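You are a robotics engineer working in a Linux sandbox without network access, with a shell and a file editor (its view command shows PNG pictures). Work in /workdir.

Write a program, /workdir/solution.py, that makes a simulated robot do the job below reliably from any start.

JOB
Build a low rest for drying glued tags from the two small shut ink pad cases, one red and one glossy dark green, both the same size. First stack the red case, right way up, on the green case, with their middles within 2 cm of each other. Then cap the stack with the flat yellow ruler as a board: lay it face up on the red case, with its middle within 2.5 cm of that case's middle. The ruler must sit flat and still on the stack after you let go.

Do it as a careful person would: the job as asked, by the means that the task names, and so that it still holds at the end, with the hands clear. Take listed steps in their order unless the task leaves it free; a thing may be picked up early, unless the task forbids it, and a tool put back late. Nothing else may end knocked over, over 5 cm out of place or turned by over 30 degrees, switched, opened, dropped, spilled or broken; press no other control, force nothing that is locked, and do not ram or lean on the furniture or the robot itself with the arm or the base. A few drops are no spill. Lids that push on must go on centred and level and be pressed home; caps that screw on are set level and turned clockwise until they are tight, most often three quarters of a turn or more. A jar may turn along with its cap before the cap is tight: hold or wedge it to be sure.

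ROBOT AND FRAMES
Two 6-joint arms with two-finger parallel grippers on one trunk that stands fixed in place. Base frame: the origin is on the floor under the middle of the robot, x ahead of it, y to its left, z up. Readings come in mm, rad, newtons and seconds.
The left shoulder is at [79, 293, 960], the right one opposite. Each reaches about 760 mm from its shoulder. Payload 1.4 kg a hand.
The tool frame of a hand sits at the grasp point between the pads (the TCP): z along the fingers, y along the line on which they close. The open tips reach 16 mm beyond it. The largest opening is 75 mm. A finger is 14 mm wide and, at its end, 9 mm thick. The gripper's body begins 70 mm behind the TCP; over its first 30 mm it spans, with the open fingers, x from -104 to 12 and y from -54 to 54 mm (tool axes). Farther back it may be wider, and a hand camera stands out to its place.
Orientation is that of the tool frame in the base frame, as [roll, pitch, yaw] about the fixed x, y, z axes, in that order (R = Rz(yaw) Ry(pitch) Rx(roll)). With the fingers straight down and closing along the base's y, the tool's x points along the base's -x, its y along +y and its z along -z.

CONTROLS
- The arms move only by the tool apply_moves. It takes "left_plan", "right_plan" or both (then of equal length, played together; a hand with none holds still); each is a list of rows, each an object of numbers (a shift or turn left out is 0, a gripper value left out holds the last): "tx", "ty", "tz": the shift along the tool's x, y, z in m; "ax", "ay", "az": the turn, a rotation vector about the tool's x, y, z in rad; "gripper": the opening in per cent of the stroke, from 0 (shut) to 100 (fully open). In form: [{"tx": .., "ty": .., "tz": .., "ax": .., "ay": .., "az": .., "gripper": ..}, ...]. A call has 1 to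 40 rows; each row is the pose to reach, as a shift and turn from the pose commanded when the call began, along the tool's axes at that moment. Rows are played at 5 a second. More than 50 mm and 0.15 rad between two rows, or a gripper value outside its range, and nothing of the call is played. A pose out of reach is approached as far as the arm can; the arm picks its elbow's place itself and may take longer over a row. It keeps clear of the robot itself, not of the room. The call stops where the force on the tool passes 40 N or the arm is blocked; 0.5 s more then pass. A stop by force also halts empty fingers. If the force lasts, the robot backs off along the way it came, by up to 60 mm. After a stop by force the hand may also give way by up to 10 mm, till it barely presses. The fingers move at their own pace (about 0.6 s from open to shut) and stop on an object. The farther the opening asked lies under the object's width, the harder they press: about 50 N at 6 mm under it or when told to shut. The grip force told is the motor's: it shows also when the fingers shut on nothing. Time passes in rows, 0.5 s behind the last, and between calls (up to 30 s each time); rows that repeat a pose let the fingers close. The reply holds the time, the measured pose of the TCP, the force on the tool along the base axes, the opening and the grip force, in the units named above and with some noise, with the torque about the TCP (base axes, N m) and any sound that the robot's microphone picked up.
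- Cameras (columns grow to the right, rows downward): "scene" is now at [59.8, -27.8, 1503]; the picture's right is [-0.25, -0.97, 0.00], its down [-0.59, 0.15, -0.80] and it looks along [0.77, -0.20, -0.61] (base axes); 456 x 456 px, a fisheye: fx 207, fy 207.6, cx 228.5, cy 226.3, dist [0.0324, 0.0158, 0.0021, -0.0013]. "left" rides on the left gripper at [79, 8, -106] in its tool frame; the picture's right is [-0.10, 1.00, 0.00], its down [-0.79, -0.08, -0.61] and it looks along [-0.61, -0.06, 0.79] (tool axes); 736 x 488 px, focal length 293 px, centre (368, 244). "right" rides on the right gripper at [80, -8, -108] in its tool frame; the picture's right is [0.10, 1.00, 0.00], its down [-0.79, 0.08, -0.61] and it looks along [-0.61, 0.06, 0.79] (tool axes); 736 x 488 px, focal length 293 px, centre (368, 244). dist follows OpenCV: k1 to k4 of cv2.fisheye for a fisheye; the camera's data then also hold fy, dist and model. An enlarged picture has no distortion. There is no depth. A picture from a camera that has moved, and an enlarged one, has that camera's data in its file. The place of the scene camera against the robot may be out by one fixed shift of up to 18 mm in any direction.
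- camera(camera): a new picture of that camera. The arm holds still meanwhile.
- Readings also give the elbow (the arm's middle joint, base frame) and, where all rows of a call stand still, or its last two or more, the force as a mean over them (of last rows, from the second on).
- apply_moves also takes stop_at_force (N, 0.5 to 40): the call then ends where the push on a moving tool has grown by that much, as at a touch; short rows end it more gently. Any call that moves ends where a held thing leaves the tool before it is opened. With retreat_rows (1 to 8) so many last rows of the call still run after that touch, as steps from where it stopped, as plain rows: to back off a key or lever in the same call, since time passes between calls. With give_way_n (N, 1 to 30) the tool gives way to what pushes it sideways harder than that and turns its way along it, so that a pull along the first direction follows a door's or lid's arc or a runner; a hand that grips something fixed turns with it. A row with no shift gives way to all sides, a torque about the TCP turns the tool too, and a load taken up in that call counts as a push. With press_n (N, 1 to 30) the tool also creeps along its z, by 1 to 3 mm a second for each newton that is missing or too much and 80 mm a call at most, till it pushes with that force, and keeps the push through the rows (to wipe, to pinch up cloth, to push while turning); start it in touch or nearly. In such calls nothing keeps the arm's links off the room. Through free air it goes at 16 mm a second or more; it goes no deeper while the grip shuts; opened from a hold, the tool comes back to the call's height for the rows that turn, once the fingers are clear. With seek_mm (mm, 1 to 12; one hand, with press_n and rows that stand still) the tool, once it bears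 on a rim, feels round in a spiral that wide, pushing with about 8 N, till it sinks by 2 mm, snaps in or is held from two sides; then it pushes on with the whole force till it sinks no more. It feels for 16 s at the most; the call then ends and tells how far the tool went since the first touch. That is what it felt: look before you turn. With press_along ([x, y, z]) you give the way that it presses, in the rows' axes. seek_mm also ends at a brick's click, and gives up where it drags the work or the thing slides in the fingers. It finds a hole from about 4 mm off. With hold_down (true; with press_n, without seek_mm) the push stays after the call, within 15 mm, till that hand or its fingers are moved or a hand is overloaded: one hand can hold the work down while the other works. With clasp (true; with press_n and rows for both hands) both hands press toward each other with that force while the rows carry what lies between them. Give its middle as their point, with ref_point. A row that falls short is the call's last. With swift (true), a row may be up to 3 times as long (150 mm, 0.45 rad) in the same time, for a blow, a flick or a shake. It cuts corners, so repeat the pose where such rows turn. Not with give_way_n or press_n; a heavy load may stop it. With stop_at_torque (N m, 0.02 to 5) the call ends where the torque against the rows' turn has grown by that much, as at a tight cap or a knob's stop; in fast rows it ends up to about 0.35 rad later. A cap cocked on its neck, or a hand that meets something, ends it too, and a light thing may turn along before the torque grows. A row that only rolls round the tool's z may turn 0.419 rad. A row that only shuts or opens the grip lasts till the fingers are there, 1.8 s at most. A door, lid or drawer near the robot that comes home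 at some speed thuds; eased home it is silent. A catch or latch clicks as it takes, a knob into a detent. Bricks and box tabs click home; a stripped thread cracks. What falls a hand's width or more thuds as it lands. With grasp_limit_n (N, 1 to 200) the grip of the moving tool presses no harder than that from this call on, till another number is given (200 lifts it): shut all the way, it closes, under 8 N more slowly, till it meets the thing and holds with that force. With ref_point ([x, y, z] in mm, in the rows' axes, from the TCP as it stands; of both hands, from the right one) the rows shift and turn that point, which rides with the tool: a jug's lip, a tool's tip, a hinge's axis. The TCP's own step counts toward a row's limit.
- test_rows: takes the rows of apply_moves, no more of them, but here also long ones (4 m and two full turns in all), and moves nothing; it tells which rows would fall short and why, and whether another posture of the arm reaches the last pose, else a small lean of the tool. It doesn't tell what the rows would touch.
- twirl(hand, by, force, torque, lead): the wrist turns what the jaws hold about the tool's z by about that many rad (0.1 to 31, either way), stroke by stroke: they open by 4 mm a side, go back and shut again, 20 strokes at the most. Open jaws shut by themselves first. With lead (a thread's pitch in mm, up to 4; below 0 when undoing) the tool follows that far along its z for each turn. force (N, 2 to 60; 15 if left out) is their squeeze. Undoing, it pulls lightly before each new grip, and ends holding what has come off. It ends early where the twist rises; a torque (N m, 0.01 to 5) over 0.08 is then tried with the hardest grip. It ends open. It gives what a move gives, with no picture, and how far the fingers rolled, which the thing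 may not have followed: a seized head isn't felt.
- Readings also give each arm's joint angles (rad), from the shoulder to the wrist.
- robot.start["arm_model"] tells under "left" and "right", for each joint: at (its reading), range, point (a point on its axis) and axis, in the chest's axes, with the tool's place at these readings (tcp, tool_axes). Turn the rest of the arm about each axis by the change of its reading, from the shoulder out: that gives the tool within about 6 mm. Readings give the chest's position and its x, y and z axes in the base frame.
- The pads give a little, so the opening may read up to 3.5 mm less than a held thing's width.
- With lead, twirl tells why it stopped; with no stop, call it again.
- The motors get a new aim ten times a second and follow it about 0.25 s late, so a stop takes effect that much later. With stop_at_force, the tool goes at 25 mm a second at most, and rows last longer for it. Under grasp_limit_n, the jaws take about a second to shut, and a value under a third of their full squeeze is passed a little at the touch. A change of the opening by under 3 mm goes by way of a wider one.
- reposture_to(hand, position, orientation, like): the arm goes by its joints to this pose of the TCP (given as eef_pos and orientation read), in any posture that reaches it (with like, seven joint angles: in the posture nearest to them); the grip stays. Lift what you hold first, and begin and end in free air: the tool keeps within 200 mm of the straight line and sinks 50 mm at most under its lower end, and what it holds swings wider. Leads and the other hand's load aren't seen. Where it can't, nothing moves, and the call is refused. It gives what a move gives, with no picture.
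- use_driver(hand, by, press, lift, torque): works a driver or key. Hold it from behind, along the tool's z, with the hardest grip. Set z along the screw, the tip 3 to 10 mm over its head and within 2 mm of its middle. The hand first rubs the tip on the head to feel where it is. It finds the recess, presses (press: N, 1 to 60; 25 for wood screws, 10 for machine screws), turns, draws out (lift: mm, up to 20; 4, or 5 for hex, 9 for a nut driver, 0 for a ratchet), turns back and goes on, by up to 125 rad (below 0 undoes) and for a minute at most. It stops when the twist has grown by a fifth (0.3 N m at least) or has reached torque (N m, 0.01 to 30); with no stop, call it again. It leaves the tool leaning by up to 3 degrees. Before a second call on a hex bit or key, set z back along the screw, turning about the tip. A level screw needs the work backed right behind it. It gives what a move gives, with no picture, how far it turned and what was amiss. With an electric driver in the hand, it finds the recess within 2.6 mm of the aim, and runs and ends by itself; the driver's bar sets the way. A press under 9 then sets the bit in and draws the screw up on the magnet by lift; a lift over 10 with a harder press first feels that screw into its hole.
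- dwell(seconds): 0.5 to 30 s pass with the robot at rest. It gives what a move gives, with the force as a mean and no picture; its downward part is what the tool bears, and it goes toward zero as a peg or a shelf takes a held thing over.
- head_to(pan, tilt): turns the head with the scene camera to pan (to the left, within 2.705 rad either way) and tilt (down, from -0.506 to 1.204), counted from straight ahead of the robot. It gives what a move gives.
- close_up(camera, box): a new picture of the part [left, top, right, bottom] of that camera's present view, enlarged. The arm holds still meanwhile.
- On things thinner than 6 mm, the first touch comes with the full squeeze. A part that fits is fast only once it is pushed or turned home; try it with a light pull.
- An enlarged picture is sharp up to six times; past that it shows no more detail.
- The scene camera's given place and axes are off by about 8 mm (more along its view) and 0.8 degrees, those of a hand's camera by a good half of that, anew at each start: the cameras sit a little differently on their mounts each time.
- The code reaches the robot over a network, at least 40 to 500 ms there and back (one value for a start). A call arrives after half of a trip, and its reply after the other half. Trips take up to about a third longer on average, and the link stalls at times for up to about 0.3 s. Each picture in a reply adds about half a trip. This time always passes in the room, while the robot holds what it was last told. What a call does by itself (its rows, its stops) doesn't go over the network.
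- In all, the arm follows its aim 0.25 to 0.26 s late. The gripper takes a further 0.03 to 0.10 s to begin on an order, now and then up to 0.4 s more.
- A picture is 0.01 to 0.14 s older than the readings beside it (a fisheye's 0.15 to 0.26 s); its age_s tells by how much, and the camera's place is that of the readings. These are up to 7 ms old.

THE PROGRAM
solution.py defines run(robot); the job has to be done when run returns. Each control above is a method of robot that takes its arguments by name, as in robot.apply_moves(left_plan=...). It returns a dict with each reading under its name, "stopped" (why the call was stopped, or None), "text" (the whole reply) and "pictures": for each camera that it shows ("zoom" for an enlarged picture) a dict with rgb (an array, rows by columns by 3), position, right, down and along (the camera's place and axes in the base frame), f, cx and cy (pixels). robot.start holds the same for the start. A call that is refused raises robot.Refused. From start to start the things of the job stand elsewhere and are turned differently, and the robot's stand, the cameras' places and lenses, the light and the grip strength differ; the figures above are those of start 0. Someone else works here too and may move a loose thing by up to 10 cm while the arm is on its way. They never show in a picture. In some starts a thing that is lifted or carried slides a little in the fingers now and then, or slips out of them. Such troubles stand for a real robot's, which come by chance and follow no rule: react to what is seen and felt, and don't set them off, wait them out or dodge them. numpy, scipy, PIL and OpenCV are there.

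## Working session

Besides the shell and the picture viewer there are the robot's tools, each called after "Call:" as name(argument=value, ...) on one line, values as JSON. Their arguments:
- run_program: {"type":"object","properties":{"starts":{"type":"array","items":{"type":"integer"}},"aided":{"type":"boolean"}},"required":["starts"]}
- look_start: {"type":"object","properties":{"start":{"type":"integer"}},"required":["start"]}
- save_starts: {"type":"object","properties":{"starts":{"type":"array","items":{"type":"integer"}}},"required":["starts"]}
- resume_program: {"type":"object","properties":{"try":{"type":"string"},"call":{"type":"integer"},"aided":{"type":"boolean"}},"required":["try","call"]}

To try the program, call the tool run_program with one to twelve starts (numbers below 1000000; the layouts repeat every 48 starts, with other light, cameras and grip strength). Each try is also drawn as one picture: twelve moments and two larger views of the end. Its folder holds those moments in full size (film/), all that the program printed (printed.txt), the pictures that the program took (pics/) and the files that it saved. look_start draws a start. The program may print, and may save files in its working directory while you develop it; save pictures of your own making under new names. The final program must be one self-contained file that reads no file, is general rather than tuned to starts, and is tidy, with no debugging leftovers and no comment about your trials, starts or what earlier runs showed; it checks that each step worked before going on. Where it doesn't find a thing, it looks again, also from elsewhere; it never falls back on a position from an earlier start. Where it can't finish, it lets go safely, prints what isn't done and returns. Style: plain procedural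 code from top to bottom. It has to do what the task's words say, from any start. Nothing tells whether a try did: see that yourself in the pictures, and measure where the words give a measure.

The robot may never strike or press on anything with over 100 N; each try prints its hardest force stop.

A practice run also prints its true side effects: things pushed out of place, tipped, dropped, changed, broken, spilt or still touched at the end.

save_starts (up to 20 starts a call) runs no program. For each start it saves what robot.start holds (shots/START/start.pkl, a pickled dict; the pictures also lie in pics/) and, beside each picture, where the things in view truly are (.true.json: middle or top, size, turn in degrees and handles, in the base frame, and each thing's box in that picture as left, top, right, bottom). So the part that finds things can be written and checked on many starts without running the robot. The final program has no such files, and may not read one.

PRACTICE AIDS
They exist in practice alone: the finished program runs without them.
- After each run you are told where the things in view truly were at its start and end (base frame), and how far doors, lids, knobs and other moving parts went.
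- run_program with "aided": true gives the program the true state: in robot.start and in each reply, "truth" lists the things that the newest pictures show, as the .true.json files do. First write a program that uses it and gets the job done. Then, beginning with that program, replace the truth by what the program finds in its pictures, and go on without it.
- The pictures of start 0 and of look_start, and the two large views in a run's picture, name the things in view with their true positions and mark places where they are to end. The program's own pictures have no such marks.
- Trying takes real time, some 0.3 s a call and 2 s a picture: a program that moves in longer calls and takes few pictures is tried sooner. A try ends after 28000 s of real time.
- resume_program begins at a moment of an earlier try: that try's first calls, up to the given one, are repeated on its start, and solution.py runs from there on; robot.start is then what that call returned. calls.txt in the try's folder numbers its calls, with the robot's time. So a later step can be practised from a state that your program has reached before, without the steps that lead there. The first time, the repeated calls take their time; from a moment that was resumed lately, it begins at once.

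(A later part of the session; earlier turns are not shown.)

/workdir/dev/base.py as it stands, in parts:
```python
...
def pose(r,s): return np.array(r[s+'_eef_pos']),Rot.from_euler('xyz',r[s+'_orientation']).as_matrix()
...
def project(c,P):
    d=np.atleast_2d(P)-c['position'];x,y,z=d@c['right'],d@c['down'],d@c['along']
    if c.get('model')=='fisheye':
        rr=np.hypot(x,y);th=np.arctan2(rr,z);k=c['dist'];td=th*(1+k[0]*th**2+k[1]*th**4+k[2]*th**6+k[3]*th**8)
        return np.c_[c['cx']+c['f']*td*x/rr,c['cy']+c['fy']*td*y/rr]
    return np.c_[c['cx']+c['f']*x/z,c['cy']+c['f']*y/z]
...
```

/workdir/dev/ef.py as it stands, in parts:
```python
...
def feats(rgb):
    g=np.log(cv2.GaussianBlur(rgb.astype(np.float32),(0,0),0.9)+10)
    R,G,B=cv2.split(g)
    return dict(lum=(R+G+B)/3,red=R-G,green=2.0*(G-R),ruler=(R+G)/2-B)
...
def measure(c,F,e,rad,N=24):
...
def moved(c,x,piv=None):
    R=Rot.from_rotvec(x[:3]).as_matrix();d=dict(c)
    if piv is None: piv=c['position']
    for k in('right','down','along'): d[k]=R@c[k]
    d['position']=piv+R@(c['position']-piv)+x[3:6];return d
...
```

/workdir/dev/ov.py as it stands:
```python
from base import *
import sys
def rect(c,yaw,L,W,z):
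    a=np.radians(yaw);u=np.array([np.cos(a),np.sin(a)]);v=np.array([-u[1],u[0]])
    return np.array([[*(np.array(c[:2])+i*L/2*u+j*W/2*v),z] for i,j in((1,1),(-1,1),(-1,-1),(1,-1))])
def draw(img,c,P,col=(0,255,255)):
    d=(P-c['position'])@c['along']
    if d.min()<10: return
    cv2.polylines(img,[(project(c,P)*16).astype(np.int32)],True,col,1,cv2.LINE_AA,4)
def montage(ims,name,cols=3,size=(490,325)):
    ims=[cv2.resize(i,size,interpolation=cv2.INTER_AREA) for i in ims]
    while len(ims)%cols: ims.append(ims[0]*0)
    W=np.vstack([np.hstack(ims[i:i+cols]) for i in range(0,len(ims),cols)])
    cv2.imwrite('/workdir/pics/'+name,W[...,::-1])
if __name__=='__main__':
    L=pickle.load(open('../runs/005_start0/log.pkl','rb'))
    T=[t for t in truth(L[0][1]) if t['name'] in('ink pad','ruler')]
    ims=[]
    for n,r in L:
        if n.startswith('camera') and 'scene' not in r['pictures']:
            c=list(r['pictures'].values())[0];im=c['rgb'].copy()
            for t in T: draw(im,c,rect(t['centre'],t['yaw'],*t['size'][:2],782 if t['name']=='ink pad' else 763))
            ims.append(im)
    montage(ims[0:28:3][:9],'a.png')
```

```bash
cd /workdir/dev; cat > fm2.py <<'E'
from ef import *
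np.set_printoptions(suppress=True,linewidth=200,precision=2)
V,mm=pickle.load(open('fm.pkl','rb'))
def toolcam(r,side,c):
    p,R=pose(r,side);d=dict(c);d['position']=R.T@(c['position']-p)
    for k in('right','down','along'):d[k]=R.T@c[k]
    return d
# segments: p0,p1,inside dir
SEG=np.array([[[6.0,0.25,11.85],[-2.5,0.25,11.35]],[[-6,0.1,8.2],[-24,0.1,-15.5]],[[7.4,3.2,9.5],[7.1,7.6,-13]],[[6.9,0.5,11.9],[7.3,2.4,11.8]],[[7.1,9.5,-17],[7.1,20,-32]]])
INS=np.array([[0,1,0],[0,1,0],[0,-1,0],[0,0,-1],[0,-1,0.]])
def fe(SEG,w):
    out=[]
    for sg in(-1,1):
        f=lambda p:np.array([p[0],sg*(w/2+p[1]),p[2]])
        for k,(s,i) in enumerate(zip(SEG,INS)): out.append((f(s[0]),f(s[1]),f(s.mean(0)+i),'dark',(k,sg)))
    return out
Fs=[feats(c['rgb']) for _,_,c in V]
x=np.r_[SEG.ravel(),mm['left'],mm['right']];x0=x.copy();n=SEG.size
sd=np.r_[np.tile([2,2,2],10),np.tile([.002]*3+[1]*3,2)];sd[[1,4,7,10]]=0.2
for rad in(25,8,4,4):
    M=[]
    for (s,w,c),F in zip(V,Fs):
        if w<20: continue
        mo=x[n:n+6] if s=='left' else x[n+6:]
        for e in fe(x[:n].reshape(-1,2,3),w):
            m=measure(moved(c,mo),F,e,rad if e[4][0]==4 else min(rad,6))
            if m: M.append((s,w,c,m))
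    def res(x):
        r=[]
        for s,w,c,m in M:
            k,sg=m['tag'];S_=x[:n].reshape(-1,2,3)[k];P=S_[0]+m['t'][:,None]*(S_[1]-S_[0]);P[:,1]=sg*(w/2+P[:,1])
            r.append((project(moved(c,x[n:n+6] if s=='left' else x[n+6:]),P)-m['u'])@m['n'])
        return np.concatenate(r+[(x-x0)/sd])
    s_=least_squares(res,x,loss='soft_l1',x_scale=sd);x=s_.x
    print(rad,len(M),np.median(abs(s_.fun)))
SEG=x[:n].reshape(-1,2,3);print(SEG.reshape(-1,6),x[n+3:n+6],x[n+9:])
def calib(c,w):
    F=feats(c['rgb']);E=fe(SEG,w);x=np.zeros(6)
    for rad in(22,10,4,3):
        M=[m for m in (measure(moved(c,x),F,e,rad) for e in E if rad<12 or e[4][0] in(1,2,4)) if m]
        s=least_squares(lambda x:np.concatenate([(project(moved(c,x),m['P'])-m['u'])@m['n'] for m in M]+[x/np.array([.002]*3+[8]*3)]),x,loss='soft_l1',x_scale=[.01]*3+[3]*3);x=s.x
    return x,np.median(abs(s.fun))
X={'left':[],'right':[]}
for i in range(32):
    st=pickle.load(open(f'../shots/{i}/start.pkl','rb'))
    for s in X:
        c=toolcam(st,s,st['pictures'][s]);x,e=calib(c,st[s+'_gripper_width'])
        tip=project(moved(c,x),[0,0,12.])[0]
        X[s].append([x[3:]@c['right'],x[3:]@c['down'],x[3:]@c['along'],*np.degrees(x[:3]),e,c['f']])
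for s in X:
    a=np.array(X[s]);print(s,a.mean(0),a.std(0));print(a[:,2].round(0),a[12],a[0])
E
python3 fm2.py
```

```text
25 57 0.459671752294162
8 45 0.4245547247932079
4 58 0.41089006164753783
4 56 0.410394832667781
[[  6.06   0.22  12.15  -2.11   0.01  11.43]
 [ -6.59  -0.09   8.27 -25.36   0.53 -13.02]
 [  7.46   3.17   9.45   7.45   7.26 -13.11]
 [  7.12   0.9   11.72   9.15   3.76  10.34]
 [  7.72   8.31 -17.39   7.7   14.83 -32.88]] [-7.41  1.16 12.85] [ 3.05  1.39 -7.62]
left [  0.58  -0.17  -1.46  -0.01   0.02  -0.04   0.11 292.7 ] [3.24 2.58 7.13 0.18 0.08 0.08 0.03 0.  ]
[-16.  -4.  -1. -15.  -6.   1.   6.  -3.   8.  -5.  -3.  -2.  15.  -4.   0.  -3. -12.  -2.  14.  -3.  -1.  -1.   5.   1.   3.  -7. -12.  10.  -6.   1.  -0.  -3.] [  1.83  -2.14  15.09   0.06  -0.01  -0.02   0.1  292.7 ] [ -0.07  -0.45 -16.15  -0.04   0.02  -0.01   0.15 292.7 ]
right [ -0.68   1.16  -4.39  -0.07   0.01   0.01   0.12 292.7 ] [3.38 2.98 3.62 0.2  0.06 0.08 0.05 0.  ]
[-9. -5.  1. -7. -7. -7. -6.  1.  4. -8. -9. -6. -7. -5.  1.  0. -5. -3. -6. -0. -1. -9. -4. -7. -6. -9. -5. -7. -2. -8.  0. -1.] [  2.55   2.49  -7.05   0.29   0.    -0.17   0.09 292.7 ] [  0.78   3.17  -9.    -0.01   0.07   0.02   0.12 292.7 ]
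```

```bash
cd /workdir/dev; cat > p1_geometry.py <<'E'
"""Stack the red ink pad case on the green one, then cap the stack with the ruler.

Lengths are in mm and angles in rad. A pose is a 4 x 4 matrix in the base frame. A thing's
frame lies in the middle of its underside, with x along its length.
"""
from types import SimpleNamespace

import cv2
import numpy as np
from scipy.optimize import least_squares
from scipy.spatial.transform import Rotation

DEG = np.pi / 180
UP = np.array([0.0, 0.0, 1.0])

# The workplace.
TABLE = 760.0
SIZE = {"red": (78.0, 56.0, 19.0), "green": (78.0, 56.0, 19.0), "ruler": (312.0, 34.0, 2.5)}
LID_RIM = 11.0  # height at which a case's dark base ends and its coloured lid begins

# The robot.
SHOULDER = {"left": np.array([60.0, 300.0, 960.0]), "right": np.array([60.0, -300.0, 960.0])}
SHOULDER_OUT, UPPER_ARM, FOREARM, ELBOW_BEND, WRIST_LINK = 20.0, 264.0, 252.3, 0.2403, 74.0
WRIST_IN_TOOL = np.array([-44.0, 0.0, -166.4])
STROKE = 75.0
# Finger geometry in tool axes, with y counted outward from the pad.
FINGER_EDGES = np.array([  # two ends of a visible edge, and the way into the finger
    [[6.1, 0.2, 12.1], [-2.1, 0.0, 11.4], [0, 1, 0]],
    [[-6.6, -0.1, 8.3], [-25.4, 0.5, -13.0], [0, 1, 0]],
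    [[7.5, 3.2, 9.5], [7.5, 7.3, -13.1], [0, -1, 0]],
    [[7.7, 8.3, -17.4], [7.7, 14.8, -32.9], [0, -1, 0]]])
FINGER_HULL = np.array([[7, 0, 12], [-3, 0, 12], [7, 3, 11], [8, 8, -15], [8, 31, -70],
                        [8, 0, -70], [-25, 0, -13], [-66, 0, -70]], float)
BODY_HULL = np.array([[x, y, z] for x in (-104, -18) for y in (-54, 54) for z in (-68, -100)], float)

state = SimpleNamespace()


# ---------------------------------------------------------------- geometry

def pose(position=(0, 0, 0), rotvec=(0, 0, 0)):
    T = np.eye(4)
    T[:3, :3] = cv2.Rodrigues(np.array(rotvec, float))[0]
    T[:3, 3] = position
    return T


def flat_pose(x, y, z, yaw):
    """Level pose or, from arrays, a whole array of them."""
    x, y, z, yaw = np.broadcast_arrays(x, y, z, yaw)
    T = np.zeros(x.shape + (4, 4))
    T[..., 0, 0] = T[..., 1, 1] = np.cos(yaw)
    T[..., 1, 0], T[..., 0, 1] = np.sin(yaw), -np.sin(yaw)
    T[..., 2, 2] = T[..., 3, 3] = 1
    T[..., 0, 3], T[..., 1, 3], T[..., 2, 3] = x, y, z
    return T


def turn_about(point, rotvec):
    return pose(point, rotvec) @ pose(-point)


def raised(T, height):
    return pose(height * UP) @ T


def carry_points(T, points):
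    return points @ np.swapaxes(T[..., :3, :3], -1, -2) + T[..., None, :3, 3]


def rotvec_of(T):
    return Rotation.from_matrix(T[:3, :3]).as_rotvec()


def heading(T):
    """Direction on the table that is square to the pose's y axis."""
    return np.arctan2(-T[..., 0, 1], T[..., 1, 1])


def wrap(angle, period=2 * np.pi):
    return (angle + period / 2) % period - period / 2


def corners(name):
    length, width, height = SIZE[name]
    return np.array([[i * length / 2, j * width / 2, k * height] for i in (-1, 1) for j in (-1, 1) for k in (0, 1)])


def gap_between(A, B):
    """Level distance between the origins of two poses."""
    return np.linalg.norm(A[..., :2, 3] - B[..., :2, 3], axis=-1)


# ---------------------------------------------------------------- arm model

def wrist_axes(side, T):
    """Wrist centre, outward direction of the arm, and the wrist's pitch and yaw axes."""
    centre = T[..., :3, :3] @ WRIST_IN_TOOL + T[..., :3, 3]
    out = (centre - SHOULDER[side]) * [1, 1, 0]
    out /= np.linalg.norm(out, axis=-1, keepdims=True)
    pitch_axis = np.cross(UP, out)
    yaw_axis = np.cross(pitch_axis, T[..., :3, 2])
    return centre, out, pitch_axis, yaw_axis / np.linalg.norm(yaw_axis, axis=-1, keepdims=True)


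def bend(side, T, angles):
    """The tool's pose after turning the shoulder's yaw and the three wrist joints by these angles."""
    centre, _, pitch_axis, yaw_axis = wrist_axes(side, T)
    hinge = centre - WRIST_LINK * np.cross(yaw_axis, pitch_axis)
    return (turn_about(SHOULDER[side], angles[0] * UP) @ turn_about(hinge, angles[1] * pitch_axis)
            @ turn_about(centre, angles[2] * yaw_axis) @ turn_about(centre, angles[3] * T[:3, 2]) @ T)


def true_pose(side, read, error):
    """Where the tool is when it reads so; error holds four joint offsets and a shift."""
    return pose(error[4:]) @ bend(side, read, error[:4])


def read_pose(side, true):
    error = state.error[side]
    return bend(side, pose(-error[4:]) @ true, -error[:4])


def joint_room(side, T):
    """How far these tool poses are from the arm's limits, in mm of reach; a degree counts as 1.5 mm."""
    error = state.error[side]
    centre, out, pitch_axis, yaw_axis = wrist_axes(side, pose(-error[4:]) @ T)
    x_axis, z_axis = T[..., :3, 0], T[..., :3, 2]
    pitch = np.arctan2((z_axis * out).sum(-1), z_axis[..., 2]) % (2 * np.pi)
    yaw = np.arcsin(np.clip((z_axis * pitch_axis).sum(-1), -1, 1))
    roll = np.arctan2((np.cross(yaw_axis, x_axis) * z_axis).sum(-1), (yaw_axis * x_axis).sum(-1))
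    arm = centre - SHOULDER[side]
    ahead = (arm * out).sum(-1) - SHOULDER_OUT - WRIST_LINK * np.sin(pitch)
    above = arm[..., 2] - WRIST_LINK * np.cos(pitch)
    span = np.hypot(ahead, above)
    elbow = np.arccos(np.clip((span ** 2 - UPPER_ARM ** 2 - FOREARM ** 2) / (2 * UPPER_ARM * FOREARM), -1, 1))
    lift = np.arctan2(ahead, above) - np.arctan2(FOREARM * np.sin(elbow), UPPER_ARM + FOREARM * np.cos(elbow))
    angles = np.minimum.reduce([1.536 - abs(pitch - lift - elbow - ELBOW_BEND - error[1]),
                                1.35 - abs(yaw + error[2]), 2.059 - abs(roll - error[3])])
    return np.minimum.reduce([UPPER_ARM + FOREARM - span, ahead - 120, 1.5 * angles / DEG])

E
cat > p2_vision.py <<'E'

# ---------------------------------------------------------------- pictures

def lens_pose(picture):
    T = np.eye(4)
    T[:3] = np.column_stack([picture[key] for key in ("right", "down", "along", "position")])
    return T


def tool_reading(side, reply):
    return pose(reply[side + "_eef_pos"], Rotation.from_euler("xyz", reply[side + "_orientation"]).as_rotvec())


def camera_pose(view, error):
    """Pose of the view's camera under this estimate of the head's or the arm's error."""
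    if view.camera == "scene":
        return view.read @ pose(error[3:], error[:3])
    return true_pose(view.camera, view.read, error) @ state.mount[view.camera]


def project(view, eye, points):
    """Pixels of points seen from the camera pose eye; what is behind the camera lands far outside."""
    local = (points - eye[:3, 3]) @ eye[:3, :3]
    return view.centre + view.f * local[..., :2] / np.maximum(local[..., 2:], 1.0)


def sample(image, pixels):
    """Values of an image at an N x M x 2 array of pixels; 0 outside it."""
    return cv2.remap(image, np.clip(pixels, -9, 9999).astype(np.float32), None, cv2.INTER_LINEAR)


def on_plane(view, eye, pixels, height):
    rays = np.c_[(pixels - view.centre) / view.f, np.ones(len(pixels))] @ eye[:3, :3].T
    return eye[:2, 3] + rays[:, :2] * (height - eye[2, 3]) / np.minimum(rays[:, 2:], -1e-3)


def cover(view, eye, hulls, clear):
    """Copy of the mask clear with the outlines of these convex point sets blanked."""
    clear = clear.copy()
    for points in hulls:
        share = np.linspace(0, 1, 17)[:, None, None, None]
        points = (points[:, None] * share + points[None] * (1 - share)).reshape(-1, 3)
        points = points[(points - eye[:3, 3]) @ eye[:3, 2] > 8]
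        if len(points) > 2:
            outline = cv2.convexHull(np.rint(project(view, eye, points)).astype(np.int32))
            cv2.fillConvexPoly(clear, outline, 0)
            cv2.polylines(clear, [outline], True, 0, 5)
    return clear


def finger_points(points, opening, sign):
    return (points + [0, opening / 2, 0]) * [1, sign, 1]


def past_gripper(view, opening):
    hulls = [finger_points(FINGER_HULL, opening, sign) for sign in (-1, 1)] + [BODY_HULL]
    return cover(view, state.mount[view.camera], hulls, np.ones(view.shape, np.float32))


def make_view(camera, picture):
    """Prepare a picture: where it was taken from, its colour measures, and which pixels show the room."""
    rgb = cv2.GaussianBlur(picture["rgb"].astype(np.float32), (0, 0), 0.8)
    view = SimpleNamespace(camera=camera, rgb=rgb, shape=rgb.shape[:2], f=picture["f"], read=lens_pose(picture),
                           centre=np.array([picture["cx"], picture["cy"]]), clear=np.ones(rgb.shape[:2], np.float32))
    if camera != "scene":
        view.read = view.read @ np.linalg.inv(state.given_mount[camera])
        view.clear = past_gripper(view, state.reply[camera + "_gripper_width"])
    rows, columns = np.nonzero(view.clear[::6, ::6])
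    eye = camera_pose(view, state.error[camera])
    near = np.linalg.norm(on_plane(view, eye, 6.0 * np.c_[columns, rows], TABLE) - eye[:2, 3], axis=1) < 900
    logs = np.log(rgb + 10)
    tones = logs[6 * rows, 6 * columns][near if near.sum() > 50 else slice(None)]
    greyness = tones.mean(1) - 3 * np.ptp(tones, axis=1)
    r, g, b = cv2.split(logs - np.median(tones[greyness >= np.quantile(greyness, 0.6)], axis=0))
    view.light = (r + g + b) / 3
    view.tint = {"red": r - g - 0.8 * np.maximum(g - b, 0), "green": 1.5 * (g - r),
                 "ruler": 0.7 * (g - b - 1.5 * np.abs(r - g - 0.1))}
    view.colour = {name: np.clip((tint - 0.12) / 0.3, 0, 1) for name, tint in view.tint.items()}
    view.dark = np.clip((-view.light - 0.45) / 0.4, 0, 1) * (1 - np.maximum(view.colour["red"], view.colour["green"]))
    around = cv2.medianBlur(cv2.resize(np.uint8(np.clip(128 + 100 * view.light, 0, 255)), None, fx=0.125, fy=0.125), 31)
    around = (cv2.resize(around, view.shape[::-1]).astype(np.float32) - 128) / 100
    view.glare = np.clip((view.light - around - 0.08) / 0.15, 0, 1)
    return view


def hidden_by(view, eye, name, T, others):
    """Mask of the pixels in which this thing is not covered by the gripper or by a higher or nearer thing."""
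    def rank(key, pose_):
        return pose_[2, 3] + SIZE[key][2] - 0.002 * gap_between(pose_, eye)
    hulls = [carry_points(other, corners(key)) for key, other in others.items()
             if key != name and rank(key, other) > rank(name, T)]
    return cover(view, eye, hulls, view.clear)


# ---------------------------------------------------------------- rough search by colour

def sides(name):
    """Outward normal, direction, distance from the middle and half length of a thing's four sides."""
    length, width, _ = SIZE[name]
    x, y = np.eye(3)[:2]
    return [(x, y, length / 2, width / 2), (y, x, width / 2, length / 2),
            (-x, y, length / 2, width / 2), (-y, x, width / 2, length / 2)]


def likeness(view, eye, name, poses, clear):
    """How well the picture's colours match the thing at each pose: near 1 for a full, clear view."""
    length, width, height = SIZE[name]
    colour = view.colour[name] * clear
    solid = colour if name == "ruler" else np.maximum(colour, view.dark * clear)

    def mean(image, points):
        return sample(image, project(view, eye, carry_points(poses, points))).mean(1)

    top = np.array([[x, y, height] for x in np.linspace(3 - length / 2, length / 2 - 3, 2 + int(length / 15))
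                    for y in np.linspace(3 - width / 2, width / 2 - 3, 1 + int(width / 15))])
    score = mean(np.maximum(colour, 0.6 * view.glare * clear), top)
    towards = np.einsum("nij,ni->nj", poses[:, :3, :3], eye[:3, 3] - poses[:, :3, 3])
    walls, shown = 0, 1e-6
    for normal, along, distance, half in sides(name):
        line = normal * distance + np.linspace(3 - half, half - 3, 2 + int(half / 12))[:, None] * along
        facing = np.maximum(towards @ normal - distance, 0) * half
        beyond = np.where(facing > 0, mean(solid, line + 5 * normal), mean(solid, line + 4 * normal + height * UP))
        score -= 0.15 * beyond
        if name != "ruler":
            walls += facing * (mean(view.dark * clear, line + 5 * UP) + mean(colour, line + 17 * UP)) / 2
            shown += facing
    return score if name == "ruler" else (score + walls / shown) / 2


def search(view, eye, name, level, clear, hint=None, radius=160.0):
    """Likely level poses of a thing that lies at this height, best first, each with its likeness."""
    mask = cv2.morphologyEx(np.uint8(view.colour[name] * clear > 0.5), cv2.MORPH_CLOSE, np.ones((5, 5), np.uint8))
    _, labels, stats, _ = cv2.connectedComponentsWithStats(mask)
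    seeds = [] if hint is None else [(*hint[:2, 3], heading(hint))]
    for label in 1 + np.argsort(-stats[1:, cv2.CC_STAT_AREA])[:25]:
        points = on_plane(view, eye, np.argwhere(labels == label)[:, ::-1], level + SIZE[name][2])
        middle = np.median(points, axis=0)
        if hint is None:
            wanted = min(np.linalg.norm(middle - shoulder[:2]) for shoulder in SHOULDER.values()) < 860
        else:
            wanted = np.linalg.norm(middle - hint[:2, 3]) < radius + SIZE[name][0] / 2
        if wanted and len(points) >= 15 and len(seeds) < (8 if hint is None else 3):
            axis = np.linalg.eigh(np.cov(points.T))[1][:, 1]
            seeds.append((*middle, np.arctan2(axis[1], axis[0])))
    if name == "ruler":
        spans, counts = np.array([140, 15, 6 * DEG]), (29, 7, 7)
    else:
        spans, counts = np.array([40, 40, 82.5 * DEG]), (13, 13, 12)
    found = []
    for x, y, yaw in seeds:
        best, reach, steps = flat_pose(x, y, level, yaw), spans, counts
        for _ in range(3):
            a, b, c = (grid.ravel() for grid in np.meshgrid(*map(np.linspace, -reach, reach, steps)))
            poses = best @ flat_pose(a, b, 0, c)
            scores = likeness(view, eye, name, poses, clear)
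            best = poses[np.argmax(scores - (0 if hint is None else 2e-4 * gap_between(poses, hint)))]
            reach, steps = 2 * reach / (np.array(steps) - 1), (7, 7, 7)
        if hint is not None and abs(wrap(heading(best) - heading(hint))) > np.pi / 2:
            best = best @ flat_pose(0, 0, 0, np.pi)
        found.append((scores.max(), best))
    return sorted(found, key=lambda item: -item[0])


# ---------------------------------------------------------------- fine fit to edges

def outline(name, towards):
    """Edges of a thing seen from this point of its own frame: (ends, way inward, look, play in mm)."""
    height = SIZE[name][2]
    edges, facing = [], []
    for index, (normal, along, distance, half) in enumerate(sides(name)):
        ends = normal * (distance - 0.2) + np.outer([3 - half, half - 3], along)
        slope = (towards @ normal - distance) / max(towards[2], 1.0)
        facing.append(slope > 0)
        if slope <= 0:
            if towards[2] > height + 4:
                edges.append((ends + (height - 0.2) * UP, -normal, "top", 0.3))
        elif name == "ruler":
            edges.append((ends, UP, "colour", 0.3))
        else:
            if index % 2 == 0:
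                edges.append((ends + LID_RIM * UP, UP, "colour", 0.3))
            elif slope < 0.4:  # the lid has no rim on its hinge side, which may be either long side
                edges.append((ends + (LID_RIM + 3) * UP, UP, "colour", 0.3 + 3 * slope))
            if slope > 0.25:
                edges.append((ends - 0.3 * normal + 0.5 * UP, UP, "dark", 0.4))
    if name != "ruler":
        for index, (normal, _, distance, _) in enumerate(sides(name)):
            other, _, other_distance, _ = sides(name)[index - 1]
            if facing[index] != facing[index - 1]:
                corner = normal * (distance - 0.4) + other * (other_distance - 0.4)
                inward = -other if facing[index] else -normal
                edges.append((corner + np.outer([2, height - 2], UP), inward, "dark", 0.6))
    return edges


def find_edge(view, eye, name, edge, T, clear, radius):
    """Look for an edge within radius pixels of where it should be.

    Gives None if it is out of sight, else a record whose pixels are None if nothing is there.
    """
    ends, inward, look, play = edge
    count = 24
    points = ends[0] + np.linspace(0, 1, 4 * count)[:, None] * (ends[1] - ends[0])
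    pixels = project(view, eye, carry_points(T, points))
    inside = (pixels > 3).all(1) & (pixels < np.array(view.shape[::-1]) - 4).all(1)
    shown = np.nonzero(inside & (sample(clear, pixels[None])[0] > 0.99))[0]
    if len(shown) < 10 or np.linalg.norm(pixels[shown[-1]] - pixels[shown[0]]) < 9:
        return None
    chosen = shown[np.linspace(0, len(shown) - 1, count).astype(int)]
    points, pixels = points[chosen], pixels[chosen]
    run = pixels[-1] - pixels[0]
    share = (pixels - pixels[0]) @ run / (run @ run)
    normal = np.array([run[1], -run[0]]) / np.linalg.norm(run)
    if (project(view, eye, carry_points(T, points[:1] + inward))[0] - pixels[0]) @ normal > 0:
        normal = -normal
    record = SimpleNamespace(name=name, normal=normal, pixels=None)

    offsets = np.arange(-radius - 4, radius + 5)
    grid = np.clip(pixels[:, None] + offsets[:, None] * normal, 0, np.array(view.shape[::-1]) - 1)

    def slope(image):
        return np.gradient(sample(image, grid), axis=1)

    if look == "dark":
        strength = np.maximum(slope(view.light), 0) / 0.15
    else:
        strength = np.maximum(-slope(view.tint[name]), 0) / 0.1
        if look == "top":
            strength += 1.5 * np.maximum(-slope(view.glare), 0)
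    lean = int(min(1.5 * radius, 0.15 * np.linalg.norm(run))) + 1
    middle, skew = np.meshgrid(np.arange(4, len(offsets) - 4), np.arange(-lean, lean + 1), indexing="ij")
    lines = np.clip(np.rint(middle[..., None] + skew[..., None] * (share - 0.5)).astype(int), 0, len(offsets) - 1)
    rows = np.arange(count)
    scores = (strength / (1 + strength))[rows, lines].mean(-1) * (1 - 0.3 * (offsets[middle] / (radius + 1)) ** 2)
    line = lines[np.unravel_index(scores.argmax(), scores.shape)]
    strong = strength[rows, line] > 0.25
    if strong.sum() < count / 3:
        return record

    window = np.clip(line[:, None] + np.arange(-3, 4), 0, len(offsets) - 1)
    change = slope(view.rgb)[rows[:, None], window]
    change = (change * change.sum(1, keepdims=True)).sum(-1)
    change = np.maximum(change - 0.35 * change.max(1, keepdims=True), 0) + 1e-9
    found = (change * offsets[window]).sum(1) / change.sum(1)
    weights = strong.astype(float)
    for _ in range(3):
        coefficients = np.polyfit(share, found, 1, w=weights)
        weights = strong / np.hypot(1, (np.polyval(coefficients, share) - found) / 0.4)
    pair = np.nonzero(weights > 0.4)[0]
    if len(pair) >= count / 3:
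        pair = pair[[len(pair) // 8, -1 - len(pair) // 8]]
        record.points = points[pair]
        record.pixels = pixels[pair] + np.polyval(coefficients, share[pair])[:, None] * normal
        record.play = 0.25 + play * view.f / ((carry_points(T, record.points) - eye[:3, 3]) @ eye[:3, 2])
    return record


def misfit(view, eye, T, record):
    return (project(view, eye, carry_points(T, record.points)) - record.pixels) @ record.normal / record.play


def soften(residuals, scale):
    """Shrink large residuals so that a wrong edge or a thing that was moved pulls only weakly."""
    size = np.sum(residuals ** 2) / scale ** 2 + 1e-12
    return residuals * np.sqrt(np.log1p(size) / size)


def fit(view, eye_of, error, covariance, things, others, radii):
    """Fit the camera's error and the things' poses to the edges in the view.

    Each thing has a pose T to start from, an expected pose and the spread of its shift and turn.
    It gets its fitted T, and the numbers of its edges that are in sight and that match.
    """
    whiten = np.linalg.cholesky(np.linalg.inv(covariance)).T
    names, count = list(things), len(error)
    free = {name: np.nonzero(things[name].spread)[0] for name in names}
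    cuts = np.cumsum([count] + [len(free[name]) for name in names])[:-1]
    x, scale = [error], [np.sqrt(np.diag(covariance))]
    for name in names:
        offset = np.linalg.inv(things[name].expected) @ things[name].T
        x.append(np.r_[offset[:3, 3], rotvec_of(offset)][free[name]])
        scale.append(things[name].spread[free[name]])
    x, scale = np.concatenate(x), np.concatenate(scale)

    def unpack(values):
        parts = np.split(values, cuts)
        poses = {}
        for name, part in zip(names, parts[1:]):
            step = np.zeros(6)
            step[free[name]] = part
            poses[name] = things[name].expected @ pose(step[:3], step[3:])
        return eye_of(parts[0]), poses

    def residuals(values):
        eye, poses = unpack(values)
        return np.concatenate([whiten @ (values[:count] - error)]
                              + [soften(part, 2.0) for part in np.split(values / scale, cuts)[1:]]
                              + [soften(misfit(view, eye, poses[r.name], r), max(2.0, radius / 1.5)) for r in seen])

    for radius in radii:
        eye, poses = unpack(x)
        records = []
        for name in names:
            clear = hidden_by(view, eye, name, poses[name], {**others, **poses})
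            for edge in outline(name, (np.linalg.inv(poses[name]) @ eye)[:3, 3]):
                records.append(find_edge(view, eye, name, edge, poses[name], clear, radius))
        records = [record for record in records if record is not None]
        seen = [record for record in records if record.pixels is not None]
        result = least_squares(residuals, x, x_scale=scale, method="lm", ftol=1e-4, xtol=1e-4, max_nfev=600)
        x = result.x
    eye, poses = unpack(x)
    for name in names:
        thing = things[name]
        thing.T = poses[name]
        thing.in_sight = sum(record.name == name for record in records)
        thing.matched = sum(r.name == name and np.abs(misfit(view, eye, thing.T, r)).max() < 2.2 for r in seen)
    information = result.jac.T @ result.jac + np.diag(1e-6 / scale ** 2)
    return x[:count], np.linalg.inv(information)[:count, :count]


def calibrate_mount(view):
    """Find where the hand's camera really sits from the outline of the fingers; tells whether that worked."""
    side, opening = view.camera, state.reply[view.camera + "_gripper_width"]
    edges = [(finger_points(edge[:2], opening, sign), edge[2] * [1, sign, 1], "dark", 0.1)
             for edge in FINGER_EDGES for sign in (-1, 1)]
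    spread = np.array([4, 4, 10, 0.002, 0.002, 0.002])
    x, everywhere = np.zeros(6), np.ones(view.shape, np.float32)

    def mount(values):
        return state.given_mount[side] @ pose(values[:3], values[3:])

    def residuals(values):
        return np.concatenate([values / spread] + [soften(misfit(view, mount(values), np.eye(4), r), radius) for r in seen])

    for radius in (24, 12, 5, 3):
        records = [find_edge(view, mount(x), None, edge, np.eye(4), everywhere, radius) for edge in edges[2 * (radius > 12):]]
        seen = [record for record in records if record is not None and record.pixels is not None]
        x = least_squares(residuals, x, x_scale=spread).x
    good = sum(np.abs(misfit(view, mount(x), np.eye(4), record)).max() < 2 for record in seen) >= 6
    if good:
        state.mount[side] = mount(x)
    return good

E
cat > v1.py <<'E'
import pickle,sys,time
exec(open('p1_geometry.py').read()+open('p2_vision.py').read())
from ov import montage,truth
np.set_printoptions(suppress=True,linewidth=200,precision=1)
ARM_SD=np.array([1*DEG,3.5*DEG,3*DEG,4.5*DEG,12,12,10])
def setup(st):
    state.reply=st;state.error={'scene':np.zeros(6),'left':np.zeros(7),'right':np.zeros(7)}
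    state.given_mount={s:np.linalg.inv(tool_reading(s,st))@lens_pose(st['pictures'][s]) for s in SHOULDER};state.mount=dict(state.given_mount)
    return [calibrate_mount(make_view(s,st['pictures'][s])) for s in SHOULDER]
def draw(view,eye,things,pic):
    im=pic['rgb'].copy();im[view.clear==0]//=2
    for n,t in things.items():
        for e in outline(n,(np.linalg.inv(t.T)@eye)[:3,3]):
            P=carry_points(t.T,e[0][0]+np.linspace(0,1,20)[:,None]*(e[0][1]-e[0][0]));P=P[(P-eye[:3,3])@eye[:3,2]>10]
            cv2.polylines(im,[(project(view,eye,P)*16).astype(np.int32)],False,(0,255,255),1,cv2.LINE_AA,4)
    return im
if __name__=='__main__':
  print([setup(pickle.load(open(f'../shots/{i}/start.pkl','rb'))) for i in range(32)].count([True,True]))
  _,OO=pickle.load(open('ba.pkl','rb'));rows_=_
  k=0;ims=[]
  for i,run in enumerate(['005_start0','005_start12']):
    L=pickle.load(open(f'../runs/{run}/log.pkl','rb'));setup(L[0][1])
    true={n:flat_pose(*o) for n,o in OO[i].items()};cov={s:np.diag(ARM_SD**2) for s in SHOULDER}
    for n,r in L:
        if n.startswith('apply'): state.reply=r
        if n.startswith('camera') and 'scene' not in r['pictures']:
            t0=time.time();side=list(r['pictures'])[0];pic=r['pictures'][side]
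            state.error[side]=np.zeros(7)
            v=make_view(side,pic);eye=camera_pose(v,state.error[side]);th={};sc={}
            for name in SIZE:
                f=search(v,eye,name,TABLE,hidden_by(v,eye,name,true[name],true),true[name]);sc[name]=f[0][0]
                if f[0][0]>0.35: th[name]=SimpleNamespace(T=f[0][1],expected=true[name],spread=np.array([5,5,0,0,0,1.2*DEG]))
            t1=time.time()
            e,c=fit(v,lambda e:camera_pose(v,e),state.error[side],cov[side],th,true,(12,6,3,3));eye=camera_pose(v,e)
            ref=rows_[k][3];k+=1;E=lens_pose(pic);Rr=pose(rotvec=ref[:3])[:3,:3]@E[:3,:3]
            dr=Rotation.from_matrix(eye[:3,:3]@Rr.T).as_rotvec()/DEG;dp=eye[:3,3]-E[:3,3]-ref[3:]
            print(k,side[0],dr,dp,' '.join(f'{n[:2]} {sc[n]:.2f}'+(f' {th[n].matched}/{th[n].in_sight}' if n in th else '    ') for n in SIZE),'%.1f %.1f'%(t1-t0,time.time()-t1))
            ims.append(draw(v,eye,th,pic))
  pickle.dump(ims,open('ims.pkl','wb'))
E
python3 v1.py
```

```text
32
1 r [ 0.5  0.8 -0.1] [-0.5 -1.1  5.9] re 0.91 7/7 gr 0.79 3/7 ru 0.63 2/3 0.6 0.9
2 r [-0.   0.6  0.7] [-0.9 -3.1  4.3] re 0.05     gr 0.81 6/7 ru 0.46 3/3 0.3 0.4
3 r [-0.3  0.9  0.1] [-0.6 -0.4  5.3] re 0.00     gr 0.80 7/7 ru 0.27     0.3 0.2
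4 r [-0.2  0.4  0.1] [0.7 0.1 2.3] re 0.74 7/7 gr 0.72 2/6 ru 0.76 4/4 0.4 0.7
5 r [ 0.4 -0.2  0.5] [-0.8 -3.2 -0.6] re 0.79 7/7 gr 0.48 7/7 ru 0.59 4/4 0.6 0.8
6 r [0.8 0.8 1.4] [ 1.1 -6.7  4. ] re 0.67 8/8 gr 0.72 4/7 ru 0.84 4/4 0.4 0.8
7 r [-0.3  0.7  0.6] [-0.3 -2.5  4.9] re 0.06     gr 0.74 6/7 ru 0.38 3/3 0.4 0.4
8 r [-0.9 -0.1 -0.4] [-4.3  1.7  4.2] re 0.43 1/3 gr 0.72 6/7 ru 0.70 3/3 0.5 1.1
9 r [-0.2 -0.1 -0.2] [-0.5  1.8 -0.2] re 0.81 7/7 gr 0.82 7/7 ru 0.86 4/4 0.4 0.6
10 r [-0.4  0.2  0.1] [-0.1 -1.1  3.5] re 0.47 4/4 gr 0.77 7/7 ru 0.71 3/3 0.4 0.7
11 r [-0.4  0.2  0.1] [0.1 0.2 2.4] re 0.93 6/6 gr 0.84 6/7 ru 0.78 4/4 0.3 0.5
12 r [-0.1 -0.1  0.2] [-0.6 -1.8  1.1] re 0.94 6/6 gr 0.80 6/6 ru 0.59 4/4 0.4 0.4
13 r [-0.2  0.7  0.3] [ 2.8 -0.4  2.3] re 0.95 6/6 gr 0.65 5/5 ru 0.75 4/4 0.4 0.4
14 r [-0.5  0.4 -0. ] [0.2 0.2 4.3] re 0.92 7/7 gr 0.78 6/7 ru 0.85 4/4 0.4 0.5
15 l [-0.  -0.1  0. ] [-0.7 -0.3  0.8] re 0.68 4/4 gr 0.66 6/6 ru 0.96 4/4 0.4 0.4
16 l [ 0.1 -0.1  0. ] [-1.8 -1.7  0. ] re 0.53 3/5 gr 0.84 7/7 ru 0.78 4/4 0.5 0.8
17 l [ 0.1 -0.1 -0.2] [-1.   0.6  1.1] re 0.91 6/8 gr 0.69 2/5 ru 0.71 4/4 0.4 0.8
18 l [ 0.7 -0.5  0.5] [-3.8 -4.5 -0.6] re 0.11     gr 0.86 7/7 ru 0.28     0.5 0.3
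19 l [-0.4  0.9 -0.6] [4.4 2.6 3. ] re 0.89 7/7 gr 0.79 2/5 ru 0.94 2/3 0.5 1.0
20 l [ 0.3  0.2 -0.4] [0.5 1.3 3.4] re 0.92 7/7 gr 0.83 4/4 ru 0.85 3/3 0.4 0.4
21 l [ 0.2  0.1 -0. ] [-0.4 -0.3  1.8] re 0.94 7/7 gr 0.88 4/5 ru 0.69 3/3 0.4 0.6
22 l [-4.4 -4.7 -1.5] [ 16.1 -12.9  -9.6] re 0.02     gr 0.77 5/7 ru 0.40 1/2 0.3 0.6
23 l [-2.8 -2.9 -4.8] [12.  -7.3 -9.1] re 0.23     gr 0.66 5/7 ru 0.34     0.4 0.2
24 l [-2.9 -3.   0.4] [ 11.7 -12.8  -8. ] re 0.03     gr 0.72 4/7 ru 0.35 2/3 0.3 0.6
25 l [ 0.1  0.2 -0.3] [0.9 0.9 2.3] re 0.88 7/7 gr 0.37 0/1 ru 0.73 2/2 0.5 0.7
26 l [ 0.7 -0.5 -0.2] [-1.6  0.6  5.1] re 0.70 7/7 gr 0.55 1/5 ru 0.71 3/3 0.4 1.0
27 l [ 0.3  0.  -0.7] [ 3.1 -1.2  1.9] re 0.67 4/4 gr 0.64 3/6 ru 0.31     0.5 0.7
28 l [ 0.  -0.2 -0.6] [-0.1  2.3  1.7] re 0.88 5/5 gr 0.70 1/3 ru 0.87 3/3 0.5 1.3
29 r [-0.6 -0.1 -0.3] [0.  2.8 1.1] re 0.88 6/6 gr 0.85 4/6 ru 0.69 3/3 0.4 0.6
30 r [ 6.3  6.  -0.9] [18.1 -7.2  8.3] re 0.84 4/7 gr 0.84 2/7 ru 0.63 1/3 0.4 0.9
31 r [ 0.6  0.2 -0. ] [ 2.2 -2.2  2.1] re 0.00     gr 0.78 6/6 ru 0.00     0.2 0.2
32 r [-0.4  0.4 -0.4] [1.  1.  2.6] re 0.40 3/3 gr 0.71 7/7 ru 0.18     0.4 0.4
33 r [0.7 0.8 0.3] [ 2.6 -4.1  3.9] re 0.10     gr 0.70 7/7 ru 0.00     0.4 0.2
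34 r [-1.2 -1.7  0.1] [-3.4  1.1 -4.7] re 0.78 5/7 gr 0.78 5/7 ru 0.66 3/3 0.4 0.8
35 r [-0.  -0.   0.3] [ 1.6 -1.3 -0.2] re 0.92 7/7 gr 0.68 6/7 ru 0.66 3/3 0.4 0.8
36 r [-2.1 -1.3 -0.1] [-12.6   2.6   3.6] re 0.75 5/6 gr 0.75 4/7 ru 0.68 3/3 0.5 1.1
37 r [0.4 0.2 0.1] [-1.6 -2.8  2.9] re 0.67 4/7 gr 0.75 6/7 ru 0.68 3/3 0.6 0.9
38 r [-0.   0.3  0.1] [ 0.6 -0.9  1.5] re 0.95 7/7 gr 0.73 7/7 ru 0.85 3/3 0.6 0.8
39 r [-0.3  0.3  0.4] [ 3.5 -0.5  1.9] re 0.79 7/7 gr 0.81 7/7 ru 0.73 3/3 0.6 0.7
40 r [-0.2  0.6  0.3] [ 2.4 -1.   3.6] re 0.94 7/7 gr 0.72 7/7 ru 0.96 4/4 0.4 0.5
41 r [0.9 1.5 0.3] [ 8.  -5.1  1.9] re 0.58 4/4 gr 0.27     ru 0.86 3/3 0.4 0.2
42 r [0.2 0.7 0.5] [ 4.5 -3.3  1.3] re 0.91 7/7 gr 0.13     ru 0.93 4/4 0.4 0.3
43 l [-0.   0.1 -0.1] [-1.6 -0.1  1.5] re 0.90 7/7 gr 0.80 5/5 ru 0.90 3/3 0.4 0.6
44 l [-2.9 -2.7 -0.1] [-11.8   5.8  -0.4] re 0.85 5/6 gr 0.82 4/7 ru 0.88 3/3 0.4 0.9
45 l [ 1.1  2.3 -0. ] [ 6.  -2.7 15.6] re 0.47 3/4 gr 0.83 6/6 ru 0.11     0.5 1.1
46 l [-1.4 -5.6  1.5] [-20.2  -3.6 -17. ] re 0.75 4/7 gr 0.71 3/6 ru 0.00     0.3 0.4
47 l [ 0.5  0.4 -1.1] [-13.2   0.4  33. ] re 0.80 5/7 gr 0.76 4/7 ru 0.33     0.4 0.6
48 l [-0.9 -6.9 -3. ] [ 6.4 -2.4  0.3] re 0.07     gr 0.68 3/7 ru 0.00     0.3 0.4
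49 l [-1.5 -2.8  0.8] [-8.7 -0.3 -8.7] re 0.78 6/7 gr 0.74 4/7 ru 0.81 2/2 0.5 0.9
50 l [-1.  -5.2  0.8] [-16.3   3.1  -8.3] re 0.82 6/7 gr 0.58 4/6 ru 0.00     0.5 0.6
51 l [-0.9  0.8 -0.7] [4.2 6.6 1. ] re 0.80 6/7 gr 0.70 4/4 ru 0.77 4/4 0.5 0.8
52 l [-0.1 -0.2  0.3] [-2.6  0.1 -0.9] re 0.82 7/7 gr 0.44 3/5 ru 0.79 4/4 0.4 0.7
53 l [ 0.  -0.5  0.2] [-3.4  0.   0.1] re 0.88 8/8 gr 0.66 4/4 ru 0.87 4/4 0.6 0.8
54 l [ 0.  -0.4  0.5] [-4.8  1.4  1.2] re 0.86 7/7 gr 0.53 6/7 ru 0.14     0.7 0.6
55 l [ 0.1 -1.9  1. ] [-7.5  0.2  1.1] re 0.80 7/7 gr 0.40 2/5 ru 0.24     0.4 0.5
56 l [ 0.2 -0.3  0.6] [-4.7  0.9  2.2] re 0.91 8/8 gr 0.67 6/7 ru 0.73 3/3 0.6 0.8
```

```bash
cd /workdir/dev; cat > t.py <<'E'
from ov import *
ims=pickle.load(open('ims.pkl','rb'))
montage([ims[int(i)-1][20:270,180:556] for i in sys.argv[1:]],'a.png',3,(526,350))
E
python3 t.py 22 30 44 46 48 50
```

```text
(no output)
```

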